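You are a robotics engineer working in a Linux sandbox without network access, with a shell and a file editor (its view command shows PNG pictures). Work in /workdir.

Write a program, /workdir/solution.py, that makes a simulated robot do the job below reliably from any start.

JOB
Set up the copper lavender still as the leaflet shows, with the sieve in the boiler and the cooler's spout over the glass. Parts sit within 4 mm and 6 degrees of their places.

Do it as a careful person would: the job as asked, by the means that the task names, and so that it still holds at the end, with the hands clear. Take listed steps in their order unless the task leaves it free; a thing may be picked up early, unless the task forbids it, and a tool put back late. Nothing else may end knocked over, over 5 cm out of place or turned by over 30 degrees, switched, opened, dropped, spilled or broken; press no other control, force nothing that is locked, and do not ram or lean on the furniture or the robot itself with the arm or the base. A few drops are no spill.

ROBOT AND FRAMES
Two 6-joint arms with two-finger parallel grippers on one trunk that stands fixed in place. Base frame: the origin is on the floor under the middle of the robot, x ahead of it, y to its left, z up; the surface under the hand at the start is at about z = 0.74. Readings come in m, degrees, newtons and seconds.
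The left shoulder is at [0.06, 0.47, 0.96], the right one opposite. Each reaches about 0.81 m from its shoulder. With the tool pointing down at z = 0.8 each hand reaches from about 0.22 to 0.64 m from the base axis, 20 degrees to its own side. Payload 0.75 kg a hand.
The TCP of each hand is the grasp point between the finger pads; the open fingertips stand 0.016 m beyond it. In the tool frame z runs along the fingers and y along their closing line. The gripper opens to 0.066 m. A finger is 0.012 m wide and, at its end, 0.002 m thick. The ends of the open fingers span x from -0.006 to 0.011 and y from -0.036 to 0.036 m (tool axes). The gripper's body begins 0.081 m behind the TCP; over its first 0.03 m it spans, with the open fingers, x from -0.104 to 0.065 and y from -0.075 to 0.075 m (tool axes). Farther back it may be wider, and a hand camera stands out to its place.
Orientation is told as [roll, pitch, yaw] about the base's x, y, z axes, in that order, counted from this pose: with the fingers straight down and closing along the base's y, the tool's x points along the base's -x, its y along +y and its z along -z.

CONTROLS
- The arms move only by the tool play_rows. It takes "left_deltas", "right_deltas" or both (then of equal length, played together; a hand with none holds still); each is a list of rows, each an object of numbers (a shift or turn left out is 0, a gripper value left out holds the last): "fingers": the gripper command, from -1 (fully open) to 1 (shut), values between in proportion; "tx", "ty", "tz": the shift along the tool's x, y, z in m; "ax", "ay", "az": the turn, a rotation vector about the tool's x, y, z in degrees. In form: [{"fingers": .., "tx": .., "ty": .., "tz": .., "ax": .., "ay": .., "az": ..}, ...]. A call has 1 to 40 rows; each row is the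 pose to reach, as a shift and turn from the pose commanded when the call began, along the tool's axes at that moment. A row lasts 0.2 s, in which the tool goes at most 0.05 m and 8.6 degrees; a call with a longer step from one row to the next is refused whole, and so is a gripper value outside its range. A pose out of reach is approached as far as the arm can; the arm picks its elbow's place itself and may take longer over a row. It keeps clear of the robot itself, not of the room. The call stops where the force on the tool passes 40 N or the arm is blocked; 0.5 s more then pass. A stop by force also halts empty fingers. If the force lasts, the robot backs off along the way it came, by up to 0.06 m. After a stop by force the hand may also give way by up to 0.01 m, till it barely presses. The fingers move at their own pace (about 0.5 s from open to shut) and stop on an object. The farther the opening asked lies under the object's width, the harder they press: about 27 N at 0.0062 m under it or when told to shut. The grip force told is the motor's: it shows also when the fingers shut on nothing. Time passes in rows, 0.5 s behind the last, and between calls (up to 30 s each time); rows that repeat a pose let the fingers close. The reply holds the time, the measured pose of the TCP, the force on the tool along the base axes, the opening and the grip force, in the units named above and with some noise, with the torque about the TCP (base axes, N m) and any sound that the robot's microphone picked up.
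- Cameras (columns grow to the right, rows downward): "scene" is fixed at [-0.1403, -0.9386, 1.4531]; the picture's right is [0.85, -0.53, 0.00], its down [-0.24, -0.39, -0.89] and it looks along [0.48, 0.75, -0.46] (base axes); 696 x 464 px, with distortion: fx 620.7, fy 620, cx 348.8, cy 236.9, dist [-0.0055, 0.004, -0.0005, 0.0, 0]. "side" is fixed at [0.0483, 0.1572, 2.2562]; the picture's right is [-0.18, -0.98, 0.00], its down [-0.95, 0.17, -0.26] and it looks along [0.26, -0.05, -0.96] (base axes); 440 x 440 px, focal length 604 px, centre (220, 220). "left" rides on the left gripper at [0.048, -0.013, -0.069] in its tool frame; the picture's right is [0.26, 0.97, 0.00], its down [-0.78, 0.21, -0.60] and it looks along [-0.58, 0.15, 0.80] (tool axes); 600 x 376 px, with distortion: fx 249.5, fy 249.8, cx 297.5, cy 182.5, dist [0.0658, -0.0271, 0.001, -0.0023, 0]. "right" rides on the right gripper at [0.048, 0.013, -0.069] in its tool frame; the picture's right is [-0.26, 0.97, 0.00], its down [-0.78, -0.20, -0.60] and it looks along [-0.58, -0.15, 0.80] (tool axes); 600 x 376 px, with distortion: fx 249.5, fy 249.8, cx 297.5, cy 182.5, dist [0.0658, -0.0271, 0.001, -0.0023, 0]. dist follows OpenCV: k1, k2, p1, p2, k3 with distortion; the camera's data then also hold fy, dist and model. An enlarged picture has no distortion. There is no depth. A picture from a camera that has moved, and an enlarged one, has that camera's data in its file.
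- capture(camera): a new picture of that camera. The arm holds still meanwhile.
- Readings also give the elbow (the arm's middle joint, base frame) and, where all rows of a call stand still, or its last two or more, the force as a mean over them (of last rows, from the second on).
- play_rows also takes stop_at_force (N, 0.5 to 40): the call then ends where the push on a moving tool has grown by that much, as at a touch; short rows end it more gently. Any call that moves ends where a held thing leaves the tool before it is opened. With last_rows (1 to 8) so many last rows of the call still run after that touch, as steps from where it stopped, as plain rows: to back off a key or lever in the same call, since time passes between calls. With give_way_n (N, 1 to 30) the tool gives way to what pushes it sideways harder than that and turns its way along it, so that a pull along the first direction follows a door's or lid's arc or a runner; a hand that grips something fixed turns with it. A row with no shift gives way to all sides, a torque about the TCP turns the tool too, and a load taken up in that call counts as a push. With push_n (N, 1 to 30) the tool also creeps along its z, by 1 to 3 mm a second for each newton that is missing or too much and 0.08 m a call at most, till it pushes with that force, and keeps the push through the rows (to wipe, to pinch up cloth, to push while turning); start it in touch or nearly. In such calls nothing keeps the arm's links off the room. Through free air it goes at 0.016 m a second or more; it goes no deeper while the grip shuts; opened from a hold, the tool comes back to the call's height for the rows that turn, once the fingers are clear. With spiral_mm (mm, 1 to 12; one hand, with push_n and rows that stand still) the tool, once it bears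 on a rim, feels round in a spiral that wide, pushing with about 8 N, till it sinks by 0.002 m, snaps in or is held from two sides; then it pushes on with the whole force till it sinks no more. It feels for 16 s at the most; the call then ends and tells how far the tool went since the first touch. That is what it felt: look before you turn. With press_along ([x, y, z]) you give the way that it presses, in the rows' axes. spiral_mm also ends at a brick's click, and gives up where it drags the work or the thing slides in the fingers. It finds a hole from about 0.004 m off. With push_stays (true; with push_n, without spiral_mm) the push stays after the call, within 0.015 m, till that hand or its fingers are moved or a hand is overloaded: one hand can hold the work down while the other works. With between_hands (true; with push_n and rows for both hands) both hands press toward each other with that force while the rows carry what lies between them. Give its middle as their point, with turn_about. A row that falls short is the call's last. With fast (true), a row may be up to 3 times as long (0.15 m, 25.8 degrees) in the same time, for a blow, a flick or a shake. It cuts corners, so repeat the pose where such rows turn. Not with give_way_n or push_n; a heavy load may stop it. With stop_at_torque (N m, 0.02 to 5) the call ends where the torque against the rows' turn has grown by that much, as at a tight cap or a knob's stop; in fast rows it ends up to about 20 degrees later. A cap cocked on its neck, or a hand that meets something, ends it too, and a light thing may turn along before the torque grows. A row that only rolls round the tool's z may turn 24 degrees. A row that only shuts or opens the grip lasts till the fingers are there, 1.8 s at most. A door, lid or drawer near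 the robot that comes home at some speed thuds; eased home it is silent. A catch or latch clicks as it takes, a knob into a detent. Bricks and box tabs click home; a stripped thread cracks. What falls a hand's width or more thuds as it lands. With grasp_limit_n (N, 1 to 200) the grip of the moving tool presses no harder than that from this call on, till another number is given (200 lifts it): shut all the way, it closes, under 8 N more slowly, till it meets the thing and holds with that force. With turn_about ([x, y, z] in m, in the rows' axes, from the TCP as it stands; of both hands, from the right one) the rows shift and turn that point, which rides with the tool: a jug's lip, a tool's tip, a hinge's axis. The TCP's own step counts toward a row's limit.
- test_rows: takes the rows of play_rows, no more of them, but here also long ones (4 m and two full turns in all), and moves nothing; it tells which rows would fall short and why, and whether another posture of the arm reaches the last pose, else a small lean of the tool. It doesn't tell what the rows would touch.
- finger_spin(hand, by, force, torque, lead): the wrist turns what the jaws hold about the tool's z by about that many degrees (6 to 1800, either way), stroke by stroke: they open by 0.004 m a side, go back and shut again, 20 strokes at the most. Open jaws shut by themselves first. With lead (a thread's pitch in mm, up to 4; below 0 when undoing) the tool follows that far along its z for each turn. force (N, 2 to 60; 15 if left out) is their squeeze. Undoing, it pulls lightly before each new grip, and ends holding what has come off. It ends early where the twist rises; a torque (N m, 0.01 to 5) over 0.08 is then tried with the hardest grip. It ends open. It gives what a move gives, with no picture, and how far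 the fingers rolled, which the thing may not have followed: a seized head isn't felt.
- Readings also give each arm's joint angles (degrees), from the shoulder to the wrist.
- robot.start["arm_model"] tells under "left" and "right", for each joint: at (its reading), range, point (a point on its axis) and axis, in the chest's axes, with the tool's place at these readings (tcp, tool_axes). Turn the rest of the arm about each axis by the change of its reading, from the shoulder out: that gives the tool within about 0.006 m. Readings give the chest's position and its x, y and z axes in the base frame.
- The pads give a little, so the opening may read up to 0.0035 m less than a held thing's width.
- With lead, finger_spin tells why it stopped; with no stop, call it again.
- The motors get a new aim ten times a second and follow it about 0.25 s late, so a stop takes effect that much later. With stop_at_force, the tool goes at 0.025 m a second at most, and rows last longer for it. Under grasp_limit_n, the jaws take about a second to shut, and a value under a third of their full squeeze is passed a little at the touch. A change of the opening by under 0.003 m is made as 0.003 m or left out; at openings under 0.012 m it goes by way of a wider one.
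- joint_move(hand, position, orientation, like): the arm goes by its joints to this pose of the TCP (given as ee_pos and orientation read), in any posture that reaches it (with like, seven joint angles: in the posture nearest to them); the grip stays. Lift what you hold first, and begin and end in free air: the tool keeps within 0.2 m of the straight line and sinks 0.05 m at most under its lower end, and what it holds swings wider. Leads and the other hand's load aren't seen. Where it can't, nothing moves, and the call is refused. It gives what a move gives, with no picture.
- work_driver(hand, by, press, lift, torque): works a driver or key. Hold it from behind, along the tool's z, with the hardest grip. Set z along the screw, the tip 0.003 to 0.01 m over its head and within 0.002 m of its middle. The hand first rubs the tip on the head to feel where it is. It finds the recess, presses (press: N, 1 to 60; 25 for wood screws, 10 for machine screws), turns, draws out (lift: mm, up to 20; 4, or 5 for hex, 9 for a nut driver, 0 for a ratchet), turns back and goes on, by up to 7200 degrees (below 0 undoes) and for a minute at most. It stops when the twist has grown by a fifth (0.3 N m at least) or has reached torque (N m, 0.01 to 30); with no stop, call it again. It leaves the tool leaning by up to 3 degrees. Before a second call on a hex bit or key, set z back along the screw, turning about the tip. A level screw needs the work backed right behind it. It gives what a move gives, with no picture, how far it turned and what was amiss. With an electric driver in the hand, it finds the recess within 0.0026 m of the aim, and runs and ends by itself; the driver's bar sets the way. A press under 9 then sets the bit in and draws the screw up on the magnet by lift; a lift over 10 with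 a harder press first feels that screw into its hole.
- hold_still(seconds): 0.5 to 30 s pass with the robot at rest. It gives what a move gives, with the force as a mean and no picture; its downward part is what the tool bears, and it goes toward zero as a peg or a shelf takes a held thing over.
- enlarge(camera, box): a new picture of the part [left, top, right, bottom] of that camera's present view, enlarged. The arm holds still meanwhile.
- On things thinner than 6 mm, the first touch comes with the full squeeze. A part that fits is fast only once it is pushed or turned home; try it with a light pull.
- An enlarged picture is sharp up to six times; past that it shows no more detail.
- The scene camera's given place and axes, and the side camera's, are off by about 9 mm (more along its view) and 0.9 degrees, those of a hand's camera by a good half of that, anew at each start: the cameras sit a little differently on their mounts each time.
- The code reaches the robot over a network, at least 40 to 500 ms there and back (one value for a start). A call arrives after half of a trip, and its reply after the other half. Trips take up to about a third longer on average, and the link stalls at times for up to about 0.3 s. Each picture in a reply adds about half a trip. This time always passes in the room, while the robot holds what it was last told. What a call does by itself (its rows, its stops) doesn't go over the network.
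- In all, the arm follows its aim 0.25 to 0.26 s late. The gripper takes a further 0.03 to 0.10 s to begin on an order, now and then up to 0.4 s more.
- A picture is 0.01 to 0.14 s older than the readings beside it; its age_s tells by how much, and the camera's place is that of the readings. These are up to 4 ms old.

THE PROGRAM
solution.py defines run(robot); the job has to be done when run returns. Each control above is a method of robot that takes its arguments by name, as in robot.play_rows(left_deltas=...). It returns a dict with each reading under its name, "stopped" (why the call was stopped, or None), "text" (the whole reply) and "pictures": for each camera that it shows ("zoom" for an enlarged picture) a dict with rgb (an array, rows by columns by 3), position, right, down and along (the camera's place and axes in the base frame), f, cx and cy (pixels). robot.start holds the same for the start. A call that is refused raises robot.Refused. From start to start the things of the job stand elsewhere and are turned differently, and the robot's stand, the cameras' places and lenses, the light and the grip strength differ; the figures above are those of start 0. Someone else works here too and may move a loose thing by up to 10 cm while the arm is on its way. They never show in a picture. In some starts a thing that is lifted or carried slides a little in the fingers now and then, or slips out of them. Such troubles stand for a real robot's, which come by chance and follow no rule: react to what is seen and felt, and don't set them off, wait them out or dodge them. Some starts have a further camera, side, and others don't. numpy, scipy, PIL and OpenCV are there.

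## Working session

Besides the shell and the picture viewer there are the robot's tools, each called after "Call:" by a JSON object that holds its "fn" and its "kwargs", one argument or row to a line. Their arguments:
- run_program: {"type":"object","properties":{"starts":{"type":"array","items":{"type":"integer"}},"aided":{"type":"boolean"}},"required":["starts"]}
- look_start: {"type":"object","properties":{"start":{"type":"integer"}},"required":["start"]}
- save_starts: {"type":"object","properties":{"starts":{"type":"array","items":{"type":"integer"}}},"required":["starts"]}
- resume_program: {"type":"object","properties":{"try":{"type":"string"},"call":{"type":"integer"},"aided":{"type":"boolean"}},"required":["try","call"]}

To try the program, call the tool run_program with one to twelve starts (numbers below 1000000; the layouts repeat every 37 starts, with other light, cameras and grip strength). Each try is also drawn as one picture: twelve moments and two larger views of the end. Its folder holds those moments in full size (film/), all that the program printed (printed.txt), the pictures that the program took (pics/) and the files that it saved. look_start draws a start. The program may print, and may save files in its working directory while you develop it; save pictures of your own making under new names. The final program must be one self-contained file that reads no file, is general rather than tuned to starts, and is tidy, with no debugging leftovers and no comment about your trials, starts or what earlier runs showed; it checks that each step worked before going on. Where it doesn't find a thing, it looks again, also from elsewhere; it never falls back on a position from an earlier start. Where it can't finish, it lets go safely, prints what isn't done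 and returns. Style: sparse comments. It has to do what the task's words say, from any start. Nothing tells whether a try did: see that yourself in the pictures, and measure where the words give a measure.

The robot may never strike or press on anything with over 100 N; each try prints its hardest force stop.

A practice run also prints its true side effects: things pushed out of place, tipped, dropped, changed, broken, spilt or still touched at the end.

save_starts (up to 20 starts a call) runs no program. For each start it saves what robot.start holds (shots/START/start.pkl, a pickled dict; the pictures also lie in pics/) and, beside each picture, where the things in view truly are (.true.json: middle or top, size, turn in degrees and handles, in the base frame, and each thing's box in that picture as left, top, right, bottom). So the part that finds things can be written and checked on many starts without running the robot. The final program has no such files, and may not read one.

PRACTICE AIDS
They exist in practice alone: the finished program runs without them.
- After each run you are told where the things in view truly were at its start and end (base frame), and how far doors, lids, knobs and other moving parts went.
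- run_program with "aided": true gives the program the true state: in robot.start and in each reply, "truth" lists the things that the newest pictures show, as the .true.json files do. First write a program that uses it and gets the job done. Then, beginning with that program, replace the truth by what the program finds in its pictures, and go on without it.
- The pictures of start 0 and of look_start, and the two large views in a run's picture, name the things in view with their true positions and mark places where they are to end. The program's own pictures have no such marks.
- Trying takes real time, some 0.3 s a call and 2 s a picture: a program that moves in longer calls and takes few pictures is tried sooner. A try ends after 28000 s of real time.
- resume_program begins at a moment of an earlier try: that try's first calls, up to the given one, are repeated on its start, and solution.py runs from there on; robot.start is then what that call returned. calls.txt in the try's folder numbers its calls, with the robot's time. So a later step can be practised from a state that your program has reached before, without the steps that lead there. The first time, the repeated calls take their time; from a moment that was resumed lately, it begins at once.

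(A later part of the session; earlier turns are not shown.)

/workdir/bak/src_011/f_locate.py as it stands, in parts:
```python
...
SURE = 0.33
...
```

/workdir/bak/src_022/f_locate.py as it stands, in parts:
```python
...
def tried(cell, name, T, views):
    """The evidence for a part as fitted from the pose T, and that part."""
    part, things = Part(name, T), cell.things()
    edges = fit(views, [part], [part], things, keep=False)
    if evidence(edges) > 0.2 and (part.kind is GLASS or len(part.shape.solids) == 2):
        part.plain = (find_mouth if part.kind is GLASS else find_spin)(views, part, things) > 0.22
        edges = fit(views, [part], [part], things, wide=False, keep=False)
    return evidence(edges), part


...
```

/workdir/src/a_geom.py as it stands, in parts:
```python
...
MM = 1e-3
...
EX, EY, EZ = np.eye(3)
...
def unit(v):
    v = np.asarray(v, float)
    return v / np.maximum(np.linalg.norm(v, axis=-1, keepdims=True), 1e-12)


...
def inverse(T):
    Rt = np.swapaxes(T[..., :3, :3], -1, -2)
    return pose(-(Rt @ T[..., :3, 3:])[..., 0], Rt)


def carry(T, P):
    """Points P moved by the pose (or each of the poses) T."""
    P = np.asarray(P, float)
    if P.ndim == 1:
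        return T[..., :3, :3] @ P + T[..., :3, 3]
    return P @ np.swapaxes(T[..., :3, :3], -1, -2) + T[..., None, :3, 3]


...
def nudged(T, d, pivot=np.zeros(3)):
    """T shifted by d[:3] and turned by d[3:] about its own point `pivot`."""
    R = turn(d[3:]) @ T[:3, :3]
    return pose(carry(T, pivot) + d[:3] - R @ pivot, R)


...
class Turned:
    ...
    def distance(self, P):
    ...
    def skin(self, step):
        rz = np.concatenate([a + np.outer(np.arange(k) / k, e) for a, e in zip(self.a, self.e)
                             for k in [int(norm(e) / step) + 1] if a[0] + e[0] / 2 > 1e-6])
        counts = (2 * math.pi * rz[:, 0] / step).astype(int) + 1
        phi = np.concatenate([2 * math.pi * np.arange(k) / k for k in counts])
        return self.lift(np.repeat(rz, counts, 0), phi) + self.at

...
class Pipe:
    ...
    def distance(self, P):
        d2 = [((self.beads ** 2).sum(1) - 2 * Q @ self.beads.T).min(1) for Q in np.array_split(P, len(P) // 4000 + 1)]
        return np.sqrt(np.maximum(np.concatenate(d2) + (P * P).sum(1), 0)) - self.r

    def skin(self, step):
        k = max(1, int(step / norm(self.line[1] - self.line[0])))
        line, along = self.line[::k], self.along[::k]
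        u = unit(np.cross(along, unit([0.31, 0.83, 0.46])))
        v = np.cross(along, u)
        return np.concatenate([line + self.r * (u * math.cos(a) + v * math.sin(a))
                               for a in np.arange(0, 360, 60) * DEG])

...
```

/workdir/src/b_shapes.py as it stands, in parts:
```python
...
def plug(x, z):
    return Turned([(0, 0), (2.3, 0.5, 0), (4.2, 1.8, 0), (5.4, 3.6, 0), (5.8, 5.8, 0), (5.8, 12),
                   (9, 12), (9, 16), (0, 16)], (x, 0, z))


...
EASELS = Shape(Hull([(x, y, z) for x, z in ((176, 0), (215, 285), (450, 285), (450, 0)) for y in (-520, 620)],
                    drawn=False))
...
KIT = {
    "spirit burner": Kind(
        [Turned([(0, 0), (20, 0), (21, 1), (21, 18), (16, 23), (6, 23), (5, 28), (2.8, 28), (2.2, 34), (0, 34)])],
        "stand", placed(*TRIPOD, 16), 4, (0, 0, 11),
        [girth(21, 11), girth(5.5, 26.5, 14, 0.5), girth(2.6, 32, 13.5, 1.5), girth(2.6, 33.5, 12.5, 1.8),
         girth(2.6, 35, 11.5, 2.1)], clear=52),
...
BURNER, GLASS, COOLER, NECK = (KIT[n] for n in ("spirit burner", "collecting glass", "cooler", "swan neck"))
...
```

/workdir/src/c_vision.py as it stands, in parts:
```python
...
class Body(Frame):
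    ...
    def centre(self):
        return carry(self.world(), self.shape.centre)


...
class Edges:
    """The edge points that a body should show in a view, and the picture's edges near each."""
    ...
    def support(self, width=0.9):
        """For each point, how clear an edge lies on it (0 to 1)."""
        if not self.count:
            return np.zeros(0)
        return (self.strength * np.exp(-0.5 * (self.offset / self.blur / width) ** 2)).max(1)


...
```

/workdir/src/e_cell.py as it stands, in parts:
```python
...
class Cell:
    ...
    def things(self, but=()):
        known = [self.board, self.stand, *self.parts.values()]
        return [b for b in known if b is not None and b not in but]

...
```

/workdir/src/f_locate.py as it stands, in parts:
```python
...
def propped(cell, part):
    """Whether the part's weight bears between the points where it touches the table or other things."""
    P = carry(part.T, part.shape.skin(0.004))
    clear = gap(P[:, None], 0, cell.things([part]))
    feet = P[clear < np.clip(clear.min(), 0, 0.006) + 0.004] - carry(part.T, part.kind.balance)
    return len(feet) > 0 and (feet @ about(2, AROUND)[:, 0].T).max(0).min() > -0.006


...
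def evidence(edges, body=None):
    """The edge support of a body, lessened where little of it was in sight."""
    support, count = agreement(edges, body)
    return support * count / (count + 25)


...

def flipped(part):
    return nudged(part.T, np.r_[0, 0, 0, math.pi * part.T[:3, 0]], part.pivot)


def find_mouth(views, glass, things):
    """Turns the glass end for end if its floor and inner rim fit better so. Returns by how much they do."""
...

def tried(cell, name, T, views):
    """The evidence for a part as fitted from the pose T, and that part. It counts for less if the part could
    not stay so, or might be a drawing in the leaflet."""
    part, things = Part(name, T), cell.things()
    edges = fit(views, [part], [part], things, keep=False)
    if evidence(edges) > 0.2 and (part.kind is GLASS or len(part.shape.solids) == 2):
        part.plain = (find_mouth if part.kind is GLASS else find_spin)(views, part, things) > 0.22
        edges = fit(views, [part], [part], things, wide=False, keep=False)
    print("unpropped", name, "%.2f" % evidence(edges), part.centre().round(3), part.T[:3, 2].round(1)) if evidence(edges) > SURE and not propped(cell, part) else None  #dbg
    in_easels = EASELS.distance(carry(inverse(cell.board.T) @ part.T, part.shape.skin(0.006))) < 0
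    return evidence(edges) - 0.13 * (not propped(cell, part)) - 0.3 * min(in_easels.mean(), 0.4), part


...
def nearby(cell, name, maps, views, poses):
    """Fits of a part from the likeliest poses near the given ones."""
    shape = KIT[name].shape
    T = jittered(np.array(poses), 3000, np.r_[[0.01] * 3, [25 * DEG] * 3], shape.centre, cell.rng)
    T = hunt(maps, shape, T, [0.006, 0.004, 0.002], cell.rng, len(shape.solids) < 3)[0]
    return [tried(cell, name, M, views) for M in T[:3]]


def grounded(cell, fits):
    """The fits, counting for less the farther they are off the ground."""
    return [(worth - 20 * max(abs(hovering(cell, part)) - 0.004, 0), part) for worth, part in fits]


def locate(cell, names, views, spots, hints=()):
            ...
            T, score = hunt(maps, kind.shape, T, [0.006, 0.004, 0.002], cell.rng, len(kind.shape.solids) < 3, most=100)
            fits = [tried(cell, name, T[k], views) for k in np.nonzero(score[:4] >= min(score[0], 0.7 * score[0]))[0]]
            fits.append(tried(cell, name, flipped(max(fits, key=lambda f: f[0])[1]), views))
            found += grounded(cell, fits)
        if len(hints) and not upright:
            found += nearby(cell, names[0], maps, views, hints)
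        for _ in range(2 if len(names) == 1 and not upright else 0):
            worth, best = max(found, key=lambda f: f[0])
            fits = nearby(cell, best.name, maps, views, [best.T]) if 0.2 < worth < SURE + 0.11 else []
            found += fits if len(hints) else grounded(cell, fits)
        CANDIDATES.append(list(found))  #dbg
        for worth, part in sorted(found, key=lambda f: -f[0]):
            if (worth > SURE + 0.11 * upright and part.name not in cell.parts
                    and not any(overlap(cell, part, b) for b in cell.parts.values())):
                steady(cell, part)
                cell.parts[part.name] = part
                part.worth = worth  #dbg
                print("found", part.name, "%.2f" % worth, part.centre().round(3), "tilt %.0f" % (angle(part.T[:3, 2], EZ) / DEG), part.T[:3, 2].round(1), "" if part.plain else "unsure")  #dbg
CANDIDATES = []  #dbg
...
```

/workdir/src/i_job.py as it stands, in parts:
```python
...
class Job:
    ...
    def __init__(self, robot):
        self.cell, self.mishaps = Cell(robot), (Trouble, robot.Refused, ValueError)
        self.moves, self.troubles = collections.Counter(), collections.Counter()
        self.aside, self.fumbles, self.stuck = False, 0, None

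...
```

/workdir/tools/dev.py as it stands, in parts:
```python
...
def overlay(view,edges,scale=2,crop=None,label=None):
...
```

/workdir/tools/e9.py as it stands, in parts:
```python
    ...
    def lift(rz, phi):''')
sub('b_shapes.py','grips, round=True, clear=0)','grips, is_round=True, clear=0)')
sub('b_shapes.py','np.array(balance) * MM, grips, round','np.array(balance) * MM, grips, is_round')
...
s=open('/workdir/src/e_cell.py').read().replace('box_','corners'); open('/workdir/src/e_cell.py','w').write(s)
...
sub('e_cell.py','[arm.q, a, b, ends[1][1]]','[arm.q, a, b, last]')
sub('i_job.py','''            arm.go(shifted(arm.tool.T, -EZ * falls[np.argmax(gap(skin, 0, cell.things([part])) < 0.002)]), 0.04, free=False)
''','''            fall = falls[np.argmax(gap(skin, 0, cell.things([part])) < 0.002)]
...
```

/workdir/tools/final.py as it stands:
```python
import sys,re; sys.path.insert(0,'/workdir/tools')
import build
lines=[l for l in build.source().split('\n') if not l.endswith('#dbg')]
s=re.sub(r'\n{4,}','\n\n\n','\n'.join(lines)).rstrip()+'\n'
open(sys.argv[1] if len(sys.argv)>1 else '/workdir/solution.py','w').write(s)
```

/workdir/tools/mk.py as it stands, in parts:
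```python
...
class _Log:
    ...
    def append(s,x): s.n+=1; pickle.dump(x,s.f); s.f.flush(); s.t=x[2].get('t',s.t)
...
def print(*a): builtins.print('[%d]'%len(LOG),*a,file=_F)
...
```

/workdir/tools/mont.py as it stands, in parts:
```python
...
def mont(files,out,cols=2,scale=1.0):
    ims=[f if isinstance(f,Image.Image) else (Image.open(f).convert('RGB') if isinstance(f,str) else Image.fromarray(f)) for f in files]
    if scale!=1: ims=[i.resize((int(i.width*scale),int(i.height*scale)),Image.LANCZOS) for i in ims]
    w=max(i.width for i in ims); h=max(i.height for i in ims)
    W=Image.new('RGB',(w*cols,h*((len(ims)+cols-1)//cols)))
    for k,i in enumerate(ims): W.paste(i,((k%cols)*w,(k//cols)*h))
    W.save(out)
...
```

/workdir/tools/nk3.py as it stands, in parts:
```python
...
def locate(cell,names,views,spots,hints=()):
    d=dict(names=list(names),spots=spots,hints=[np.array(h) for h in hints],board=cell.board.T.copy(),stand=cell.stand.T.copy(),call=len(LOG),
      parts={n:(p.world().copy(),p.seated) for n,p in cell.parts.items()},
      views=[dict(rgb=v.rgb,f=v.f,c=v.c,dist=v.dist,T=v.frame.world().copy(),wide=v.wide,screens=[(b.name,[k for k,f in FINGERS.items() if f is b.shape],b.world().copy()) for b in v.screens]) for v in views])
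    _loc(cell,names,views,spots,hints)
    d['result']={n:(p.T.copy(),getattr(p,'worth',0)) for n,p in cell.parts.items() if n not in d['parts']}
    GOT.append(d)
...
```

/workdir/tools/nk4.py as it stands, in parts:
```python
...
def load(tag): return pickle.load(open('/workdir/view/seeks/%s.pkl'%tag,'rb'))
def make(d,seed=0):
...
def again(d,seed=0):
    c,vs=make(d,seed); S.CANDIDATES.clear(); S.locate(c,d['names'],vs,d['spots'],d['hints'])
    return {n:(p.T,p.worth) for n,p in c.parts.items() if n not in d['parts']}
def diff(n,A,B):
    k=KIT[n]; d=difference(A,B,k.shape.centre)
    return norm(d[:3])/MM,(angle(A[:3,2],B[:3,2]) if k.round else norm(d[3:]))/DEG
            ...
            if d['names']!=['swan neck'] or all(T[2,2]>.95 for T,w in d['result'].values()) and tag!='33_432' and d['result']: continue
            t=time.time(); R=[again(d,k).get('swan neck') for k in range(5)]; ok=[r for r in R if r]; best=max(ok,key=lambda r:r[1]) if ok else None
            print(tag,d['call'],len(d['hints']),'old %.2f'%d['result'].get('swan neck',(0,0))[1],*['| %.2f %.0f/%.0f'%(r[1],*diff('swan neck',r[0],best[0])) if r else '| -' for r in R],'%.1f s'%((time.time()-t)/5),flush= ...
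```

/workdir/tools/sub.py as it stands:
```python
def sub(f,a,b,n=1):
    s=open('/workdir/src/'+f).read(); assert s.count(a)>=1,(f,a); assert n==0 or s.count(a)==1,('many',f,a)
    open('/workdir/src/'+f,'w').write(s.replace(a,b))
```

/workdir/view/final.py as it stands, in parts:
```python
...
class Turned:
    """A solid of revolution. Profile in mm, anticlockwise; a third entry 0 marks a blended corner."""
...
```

```bash
cd /workdir/tools; export OMP_NUM_THREADS=1 OPENBLAS_NUM_THREADS=1; cat /tmp/bash_jobs.1000/c7ad7aa381d7/stdout | tr '\n' ';'; echo; timeout 570 python nk4.py 33_432 28_430 17_1_455 20_225_550 23_302_490 25_418_447
```

```text
17_1_455 failed IndexError('list index out of range');20_225_550 failed IndexError('list index out of range');23_302_490 20 98 s;25_418_447 22 152 s;28_419 12 72 s;28_420 13 77 s;28_421 12 75 s;28_422 13 77 s;28_423 18 91 s;28_424 15 76 s;28_425 17 100 s;28_426 12 97 s;28_427 15 109 s;28_428 12 100 s;28_429 15 113 s;
33_432 0 1 old 0.00 | 0.44 0/0 | 0.36 9/180 | 0.36 3/180 | 0.44 0/0 | 0.43 0/0 2.7 s
33_432 0 0 old 0.37 | 0.41 0/0 | 0.41 0/0 | 0.41 0/0 | 0.41 0/0 | 0.41 0/0 6.4 s
33_432 0 1 old 0.40 | 0.44 0/0 | 0.44 0/0 | 0.44 0/0 | 0.44 0/0 | 0.44 0/0 2.4 s
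33_432 0 0 old 0.35 | 0.39 0/0 | 0.39 0/0 | 0.39 0/0 | 0.39 0/0 | 0.39 0/0 6.2 s
33_432 0 1 old 0.00 | 0.44 0/0 | 0.44 0/0 | 0.44 0/0 | 0.44 0/0 | 0.44 0/0 2.3 s
33_432 0 0 old 0.36 | 0.39 0/0 | 0.39 0/0 | 0.39 0/0 | 0.39 0/0 | 0.39 0/0 5.6 s
33_432 0 1 old 0.00 | 0.34 11/170 | 0.36 8/180 | 0.44 0/0 | 0.44 0/0 | 0.40 4/180 2.2 s
33_432 0 0 old 0.36 | 0.39 0/0 | 0.39 0/0 | 0.39 0/0 | 0.40 0/0 | 0.40 0/0 5.4 s
28_430 0 1 old 0.00 | - | - | - | - | - 1.9 s
28_430 0 0 old 0.00 | 0.38 0/0 | 0.37 3/6 | 0.39 0/1 | 0.39 1/1 | 0.39 0/0 5.5 s
28_430 0 1 old 0.37 | 0.40 0/0 | 0.40 0/0 | 0.40 0/0 | 0.40 0/0 | 0.40 0/0 2.6 sTraceback (most recent call last):
  File "/workdir/tools/nk4.py", line 22, in <module>
    for d in load(tag):
             ~~~~^^^^^
  File "/workdir/tools/nk4.py", line 4, in load
    def load(tag): return pickle.load(open('/workdir/view/seeks/%s.pkl'%tag,'rb'))
                                      ~~~~^^^^^^^^^^^^^^^^^^^^^^^^^^^^^^^^^^^^^^^
FileNotFoundError: [Errno 2] No such file or directory: '/workdir/view/seeks/17_1_455.pkl'
```

```bash
cd /workdir/tools; export OMP_NUM_THREADS=1 OPENBLAS_NUM_THREADS=1; cat > /tmp/p4.py <<'E'
import sys; sys.path.insert(0,'/workdir/tools')
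from sub import sub
sub('f_locate.py','''def flipped(part):
    return nudged(part.T, np.r_[0, 0, 0, math.pi * part.T[:3, 0]], part.pivot)
''','''def flipped(part):
    """The part's pose when turned end for end, which looks much the same."""
    axis, middle = (unit([-0.055, 0, 1]), np.array([67.5, 0, 72.4]) * MM) if part.kind is NECK else (EX, part.pivot)
    return nudged(part.T, np.r_[0, 0, 0, math.pi * part.T[:3, :3] @ axis], middle)
''')
sub('f_locate.py','''            fits = nearby(cell, best.name, maps, views, [best.T]) if 0.2 < worth < SURE + 0.11 else []
            found += fits if len(hints) else grounded(cell, fits)
''','''            if 0.2 < worth < SURE + 0.11:
                fits = nearby(cell, best.name, maps, views, [best.T]) + [tried(cell, best.name, flipped(best), views)]
                found += fits if len(hints) else grounded(cell, fits)
''')
E
python /tmp/p4.py; sed -i 's/for k in range(5)/for k in range(8)/; s/-t)\/5/-t)\/8/' nk4.py; timeout 570 python nk4.py 33_432 28_430 23_302_490 25_418_447
```

```text
33_432 0 1 old 0.00 | 0.44 0/0 | 0.36 9/180 | 0.43 0/0 | 0.44 0/0 | 0.38 8/180 | 0.43 0/0 | 0.38 7/180 | 0.43 0/0 2.5 s
33_432 0 0 old 0.37 | 0.41 0/0 | 0.41 0/0 | 0.41 0/0 | 0.41 0/0 | 0.41 0/0 | 0.41 0/0 | 0.41 0/0 | 0.41 0/0 5.9 s
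33_432 0 1 old 0.40 | 0.44 0/0 | 0.44 0/0 | 0.44 0/0 | 0.44 0/0 | 0.44 0/0 | 0.44 0/0 | 0.44 0/0 | 0.44 0/0 2.1 s
33_432 0 0 old 0.35 | 0.39 0/0 | 0.39 0/0 | 0.39 0/0 | 0.39 0/0 | 0.39 0/0 | 0.39 0/0 | 0.39 0/0 | 0.39 0/0 5.8 s
33_432 0 1 old 0.00 | 0.44 0/0 | 0.44 0/0 | 0.40 14/179 | 0.44 0/0 | 0.44 0/0 | 0.44 0/0 | 0.44 0/0 | 0.44 0/0 2.3 s
33_432 0 0 old 0.36 | 0.39 0/0 | 0.39 0/0 | 0.39 0/0 | 0.39 0/0 | 0.39 0/0 | 0.39 0/0 | 0.39 0/0 | 0.39 0/0 5.9 s
33_432 0 1 old 0.00 | 0.44 0/0 | 0.44 0/0 | 0.44 0/0 | 0.44 0/0 | 0.44 0/0 | 0.44 0/0 | 0.44 0/0 | 0.44 0/0 2.1 s
33_432 0 0 old 0.36 | 0.39 0/0 | 0.39 0/0 | 0.39 0/0 | 0.40 0/0 | 0.40 0/0 | 0.39 0/0 | 0.39 0/0 | 0.39 0/0 5.8 s
28_430 0 1 old 0.00 | - | - | - | - | - | - | - | - 1.9 s
28_430 0 0 old 0.00 | 0.38 0/1 | 0.37 2/6 | 0.39 0/0 | 0.39 0/1 | 0.39 0/1 | 0.38 1/1 | 0.37 1/1 | 0.39 0/0 5.4 s
28_430 0 1 old 0.37 | 0.40 0/0 | 0.40 0/0 | 0.40 0/0 | 0.40 0/0 | 0.40 0/0 | 0.40 0/0 | 0.40 0/0 | 0.40 0/0 2.6 s
23_302_490 0 1 old 0.00 | - | - | - | - | - | - | - | - 1.9 s
23_302_490 0 0 old 0.44 | 0.44 239/78 | 0.45 239/78 | 0.46 239/78 | 0.46 239/78 | 0.49 0/0 | 0.44 239/78 | 0.48 1/0 | 0.46 239/78 4.8 s
23_302_490 0 1 old 0.49 | 0.51 0/0 | 0.51 0/0 | 0.51 0/0 | 0.51 0/0 | 0.51 0/0 | 0.51 0/0 | 0.51 0/0 | 0.51 0/0 0.7 s
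25_418_447 0 1 old 0.00 | - | - | - | - | - | - | - | - 1.9 s
25_418_447 0 0 old 0.00 | 0.33 45/70 | 0.36 59/68 | - | 0.34 49/65 | 0.35 51/73 | 0.46 12/177 | - | 0.51 0/0 5.6 s
25_418_447 0 1 old 0.43 | 0.47 0/0 | 0.47 0/0 | 0.47 0/0 | 0.47 0/0 | 0.47 0/0 | 0.47 0/0 | 0.47 0/0 | 0.47 0/0 0.9 s
```

```bash
cd /workdir/tools; export OMP_NUM_THREADS=1 OPENBLAS_NUM_THREADS=1; cat > nk5.py <<'E'
from nk4 import *
ims=[]
for tag,k in (('23_302_490',-2),('25_418_447',-2),('33_432',0),('33_432',4)):
    d=load(tag)[k]; seen=[]
    for seed in range(8):
        c,vs=make(d,seed); S.CANDIDATES.clear(); S.locate(c,d['names'],vs,d['spots'],d['hints']); p=c.parts.pop('swan neck',None)
        if p is None or any(diff('swan neck',p.T,T)[0]<5 and diff('swan neck',p.T,T)[1]<10 for T in seen): continue
        seen.append(p.T); E=[Edges(v,p,c.things()+[p],4) for v in vs]; E=[e for e in E if e.count]
        P=np.concatenate([carry(inverse(p.T),e.P) for e in E])/MM; s=np.concatenate([e.support() for e in E])
        g=np.where((P[:,0]<15)&(P[:,2]<62),0,np.where(P[:,0]>122,1,np.where((P[:,2]>80)&(abs(P[:,0]-105)<8),2,3)))
        print(tag,seed,'%.2f'%p.worth,p.centre().round(3),*['%.2f/%d'%(s[g==j].mean() if (g==j).any() else 0,(g==j).sum()) for j in range(4)],'views',*['%.2f/%d'%(e.support().mean(),e.count) for e in E])
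        if len(ims)<12 and tag!='33_432': ims+=[overlay(e.view,[e],2,crop=True,label='%s %d %.2f'%(tag,seed,p.worth)) for e in E]
mont(ims[:12],'../view/a.png',4,.8)
E
timeout 570 python nk5.py
```

```text
23_302_490 0 0.44 [ 0.561 -0.42   0.75 ] 0.35/141 0.31/39 0.33/43 0.65/166 views 0.40/191 0.54/198
23_302_490 4 0.49 [ 0.548 -0.184  0.791] 0.05/3 0.29/41 0.00/6 0.78/87 views 0.58/137
25_418_447 0 0.41 [ 0.641 -0.443  0.749] 0.62/127 0.45/98 0.24/32 0.32/148 views 0.45/254 0.42/151
25_418_447 3 0.36 [ 0.634 -0.447  0.753] 0.53/117 0.28/93 0.14/33 0.46/145 views 0.48/235 0.31/153
33_432 0 0.44 [ 0.616 -0.353  0.763] 0.37/76 0.36/116 0.25/29 0.57/241 views 0.47/215 0.45/247
33_432 1 0.36 [ 0.623 -0.354  0.768] 0.07/48 0.24/65 0.00/28 0.53/261 views 0.36/216 0.42/186
33_432 4 0.38 [ 0.619 -0.35   0.757] 0.16/67 0.24/57 0.05/40 0.56/255 views 0.41/205 0.40/214
33_432 0 0.44 [ 0.616 -0.353  0.763] 0.36/76 0.36/116 0.29/30 0.56/246 views 0.45/218 0.47/250
33_432 2 0.40 [ 0.623 -0.359  0.754] 0.16/71 0.16/56 0.03/20 0.64/198 views 0.42/214 0.44/131
```

View /workdir/view/a.png

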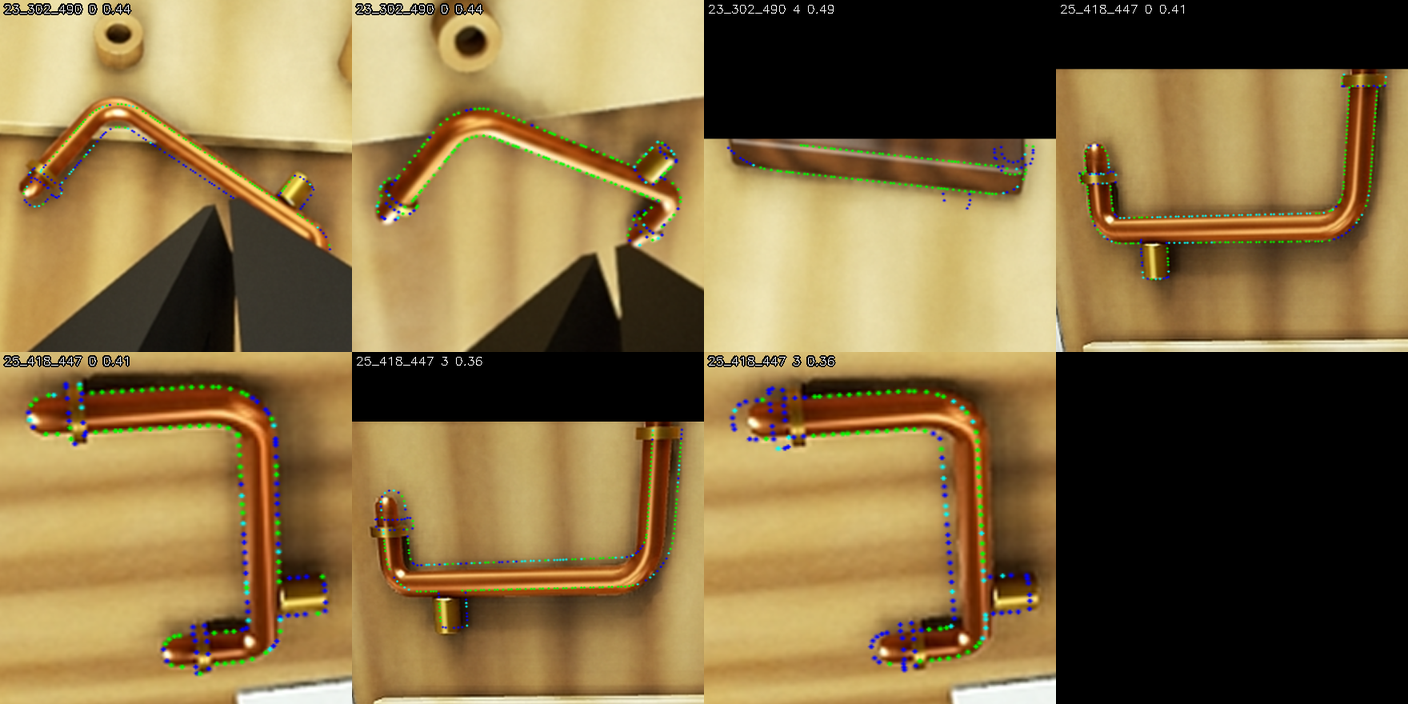

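```bash
cd /workdir/tools; export OMP_NUM_THREADS=1 OPENBLAS_NUM_THREADS=1; cat > /tmp/p5.py <<'E'
import sys; sys.path.insert(0,'/workdir/tools')
from sub import sub
sub('f_locate.py','''    """The evidence for a part as fitted from the pose T, and that part. It counts for less if the part could
    not stay so, or might be a drawing in the leaflet."""''','''    """The evidence for a part as fitted from the pose T, and that part."""''')
sub('f_locate.py','''    in_easels = EASELS.distance(carry(inverse(cell.board.T) @ part.T, part.shape.skin(0.006))) < 0
    return evidence(edges) - 0.13 * (not propped(cell, part)) - 0.3 * min(in_easels.mean(), 0.4), part
''','''    return evidence(edges) - misgivings(cell, part, edges), part
''')
sub('f_locate.py','''def tried(cell, name, T, views):
''','''def misgivings(cell, part, edges):
    """What speaks against a fit: the part could not stay so, or it may be a drawing in the leaflet,
    or it is a swan neck without its socket, which any two straight edges can feign."""
    in_easels = EASELS.distance(carry(inverse(cell.board.T) @ part.T, part.shape.skin(0.006))) < 0
    socket = np.concatenate([e.support()[e.solid == 3] for e in edges] + [np.zeros(10)]).mean()
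    return (0.13 * (not propped(cell, part)) + 0.3 * min(in_easels.mean(), 0.4)
            + 0.6 * max(0.18 - socket, 0) * (part.kind is NECK))


def tried(cell, name, T, views):
''')
E
python /tmp/p5.py; timeout 570 python nk4.py 33_432 28_430 23_302_490 25_418_447
```

```text
33_432 0 1 old 0.00 | - | 0.43 0/0 | 0.43 0/0 | 0.44 0/0 | 0.43 0/0 | 0.43 0/0 | 0.43 0/0 | - 2.5 s
33_432 0 0 old 0.37 | 0.41 0/0 | 0.41 0/0 | 0.41 0/0 | 0.41 0/0 | 0.41 0/0 | 0.41 0/0 | 0.41 0/0 | 0.41 0/0 6.0 s
33_432 0 1 old 0.40 | 0.44 0/0 | 0.44 0/0 | - | 0.44 0/0 | 0.44 0/0 | 0.44 0/0 | 0.44 0/0 | 0.44 0/0 2.3 s
33_432 0 0 old 0.35 | 0.39 0/0 | 0.39 0/0 | 0.39 0/0 | 0.39 0/0 | 0.39 0/0 | 0.39 0/0 | 0.39 0/0 | 0.39 0/0 5.9 s
33_432 0 1 old 0.00 | 0.44 0/0 | 0.44 0/0 | 0.44 0/0 | 0.44 0/0 | 0.44 0/0 | 0.44 0/0 | 0.44 0/0 | 0.44 0/0 2.5 s
33_432 0 0 old 0.36 | 0.39 0/0 | 0.39 0/0 | 0.39 0/0 | 0.39 0/0 | 0.39 0/0 | 0.39 0/0 | 0.39 0/0 | 0.39 0/0 6.3 s
33_432 0 1 old 0.00 | 0.44 0/0 | 0.44 0/0 | 0.44 0/0 | 0.44 0/0 | 0.44 0/0 | 0.44 0/0 | 0.44 0/0 | 0.44 0/0 2.4 s
33_432 0 0 old 0.36 | 0.39 0/0 | 0.39 0/0 | 0.39 0/0 | 0.40 0/0 | 0.40 0/0 | 0.39 0/0 | 0.39 0/0 | 0.39 0/0 6.4 s
28_430 0 1 old 0.00 | - | - | - | - | - | - | - | - 2.0 s
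28_430 0 0 old 0.00 | 0.35 0/1 | - | 0.36 1/1 | 0.36 1/2 | 0.37 0/0 | 0.37 0/0 | 0.36 1/1 | 0.37 1/1 5.6 s
28_430 0 1 old 0.37 | 0.40 0/0 | 0.40 0/0 | 0.40 0/0 | 0.40 0/0 | 0.40 0/0 | 0.40 0/0 | 0.40 0/0 | 0.40 0/0 2.8 s
23_302_490 0 1 old 0.00 | - | - | - | - | - | - | - | - 1.9 s
23_302_490 0 0 old 0.44 | 0.44 0/0 | 0.45 0/0 | 0.46 0/0 | 0.46 0/0 | 0.45 0/0 | 0.44 0/0 | 0.44 3/2 | 0.46 0/0 5.2 s
23_302_490 0 1 old 0.49 | 0.51 0/0 | 0.51 0/0 | 0.51 0/0 | 0.51 0/0 | 0.51 0/0 | 0.51 0/0 | 0.51 0/0 | 0.51 0/0 0.8 s
25_418_447 0 1 old 0.00 | - | - | - | - | - | - | - | - 2.0 s
25_418_447 0 0 old 0.00 | 0.33 21/1 | 0.36 3/3 | - | 0.34 24/6 | 0.35 17/3 | 0.39 0/0 | 0.36 40/9 | - 6.1 s
25_418_447 0 1 old 0.43 | 0.47 0/0 | 0.47 0/0 | 0.47 0/0 | 0.47 0/0 | 0.47 0/0 | 0.47 0/0 | 0.47 0/0 | 0.47 0/0 0.9 s
```

```bash
cd /workdir/tools; export OMP_NUM_THREADS=1 OPENBLAS_NUM_THREADS=1; cat > nk6.py <<'E'
from nk4 import *
n=0
for f in sorted(glob.glob('/workdir/view/seeks/2*.pkl')):
    tag=os.path.basename(f)[:-4]
    for i,d in enumerate(load(tag)):
        new=again(d); old=d['result']
        for name in sorted(set(new)|set(old)):
            n+=1
            if name not in new: print(tag,i,len(d['names']),len(d['hints']),name,'LOST old %.2f'%old[name][1],flush=True)
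            elif name not in old: print(tag,i,len(d['names']),len(d['hints']),name,'NEW %.2f'%new[name][1],carry(new[name][0],KIT[name].shape.centre).round(3),flush=True)
            else:
                a,b=diff(name,new[name][0],old[name][0])
                if a>3 or b>6: print(tag,i,len(d['names']),len(d['hints']),name,'DIFF %.0f/%.0f old %.2f new %.2f'%(a,b,old[name][1],new[name][1]),flush=True)
print(n)
E
timeout 1500 python nk6.py
```

```text
25_418_447 0 10 0 sieve NEW 0.52 [0.392 0.018 0.763]
25_418_447 14 1 0 cooler DIFF 12/56 old 0.52 new 0.54
25_418_447 19 1 0 swan neck NEW 0.33 [ 0.668 -0.458  0.78 ]
28_420 0 10 0 onion head DIFF 6/1 old 0.40 new 0.38
28_420 0 10 0 sieve DIFF 4/1 old 0.46 new 0.48
28_422 0 10 0 thermometer DIFF 7/172 old 0.40 new 0.39
28_423 0 10 0 cooler DIFF 21/115 old 0.49 new 0.53
28_423 0 10 0 thermometer DIFF 2/8 old 0.42 new 0.41
28_424 12 1 1 cooling coil LOST old 0.37
28_426 0 10 0 thermometer DIFF 2/8 old 0.43 new 0.44
28_427 0 10 0 cooling coil LOST old 0.37
28_427 10 1 1 cooler DIFF 2/8 old 0.58 new 0.58
28_428 0 10 0 cooling coil LOST old 0.45
28_428 0 10 0 thermometer DIFF 1/7 old 0.44 new 0.44
28_430 18 1 0 swan neck NEW 0.35 [ 0.57  -0.399  0.744]
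28_430 19 10 0 swan neck NEW 0.42 [ 0.57  -0.397  0.749]
322
```

```bash
cd /workdir/tools; export OMP_NUM_THREADS=1 OPENBLAS_NUM_THREADS=1; cat > nk7.py <<'E'
from nk4 import *
sil=S.silhouette
for tag,i in (('28_424',12),('28_427',0),('28_428',0)):
    d=load(tag)[i]; n='cooling coil'; T=d['result'][n][0]; print(tag,carry(inverse(d['board'])@T,KIT[n].shape.centre).round(3),T[:3,2].round(1))
    for mode in ('new','nomask'):
        S.silhouette=sil if mode=='new' else (lambda v,b,*a: None if b.name=='easels' else sil(v,b,*a))
        R=[again(d,k).get(n) for k in range(1,5)]
        print(mode,*['| %.2f %.0f/%.0f'%(r[1],*diff(n,r[0],T)) if r else '| -' for r in R],flush=True)
E
timeout 570 python nk7.py
```

```text
28_424 [-0.016 -0.388  0.021] [ 0. -1. -0.]
new | - | 0.37 0/0 | 0.36 0/0 | 0.37 0/0
nomask | - | 0.37 0/0 | 0.36 0/0 | 0.37 0/0
28_427 [-0.13  -0.399  0.02 ] [-0. -1. -0.]
new | - | - | - | 0.34 8/5
nomask | - | - | 0.48 4/2 | -
28_428 [-0.008 -0.393  0.021] [-0. -1. -0.]
new | 0.45 0/0 | - | 0.36 4/7 | -
nomask | 0.45 0/0 | - | 0.45 0/0 | -
```

```bash
cd /workdir/tools; python - <<'E'
from sub import sub
sub('i_job.py','(Trouble, robot.Refused, ValueError)','(Trouble, robot.Refused, ValueError, LookupError)')
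sub('b_shapes.py','''    return Turned([(0, 0), (2.3, 0.5, 0), (4.2, 1.8, 0), (5.4, 3.6, 0), (5.8, 5.8, 0), (5.8, 12),
                   (9, 12), (9, 16), (0, 16)], (x, 0, z))''','''    tip = [(0, 0), (2.3, 0.5, 0), (4.2, 1.8, 0), (5.4, 3.6, 0), (5.8, 5.8, 0)]
    return Turned(tip + [(5.8, 12), (9, 12), (9, 16), (0, 16)], (x, 0, z))''')
E
cd ..; python tools/final.py; python tools/names.py /workdir/solution.py | grep -v "unused local"; awk 'length>120{print FILENAME": "FNR": "length}' solution.py; grep -n -i -E "dbg|debug|truth|open\(|pickle|savez|imwrite" solution.py; rm -rf bak/src_034; cp -r src bak/src_034; diff bak/final_029.py solution.py | grep -c '^[<>]'
```

```text
unused globals ['finger', 'finger_points', 'run']
stored never read set()
69
```

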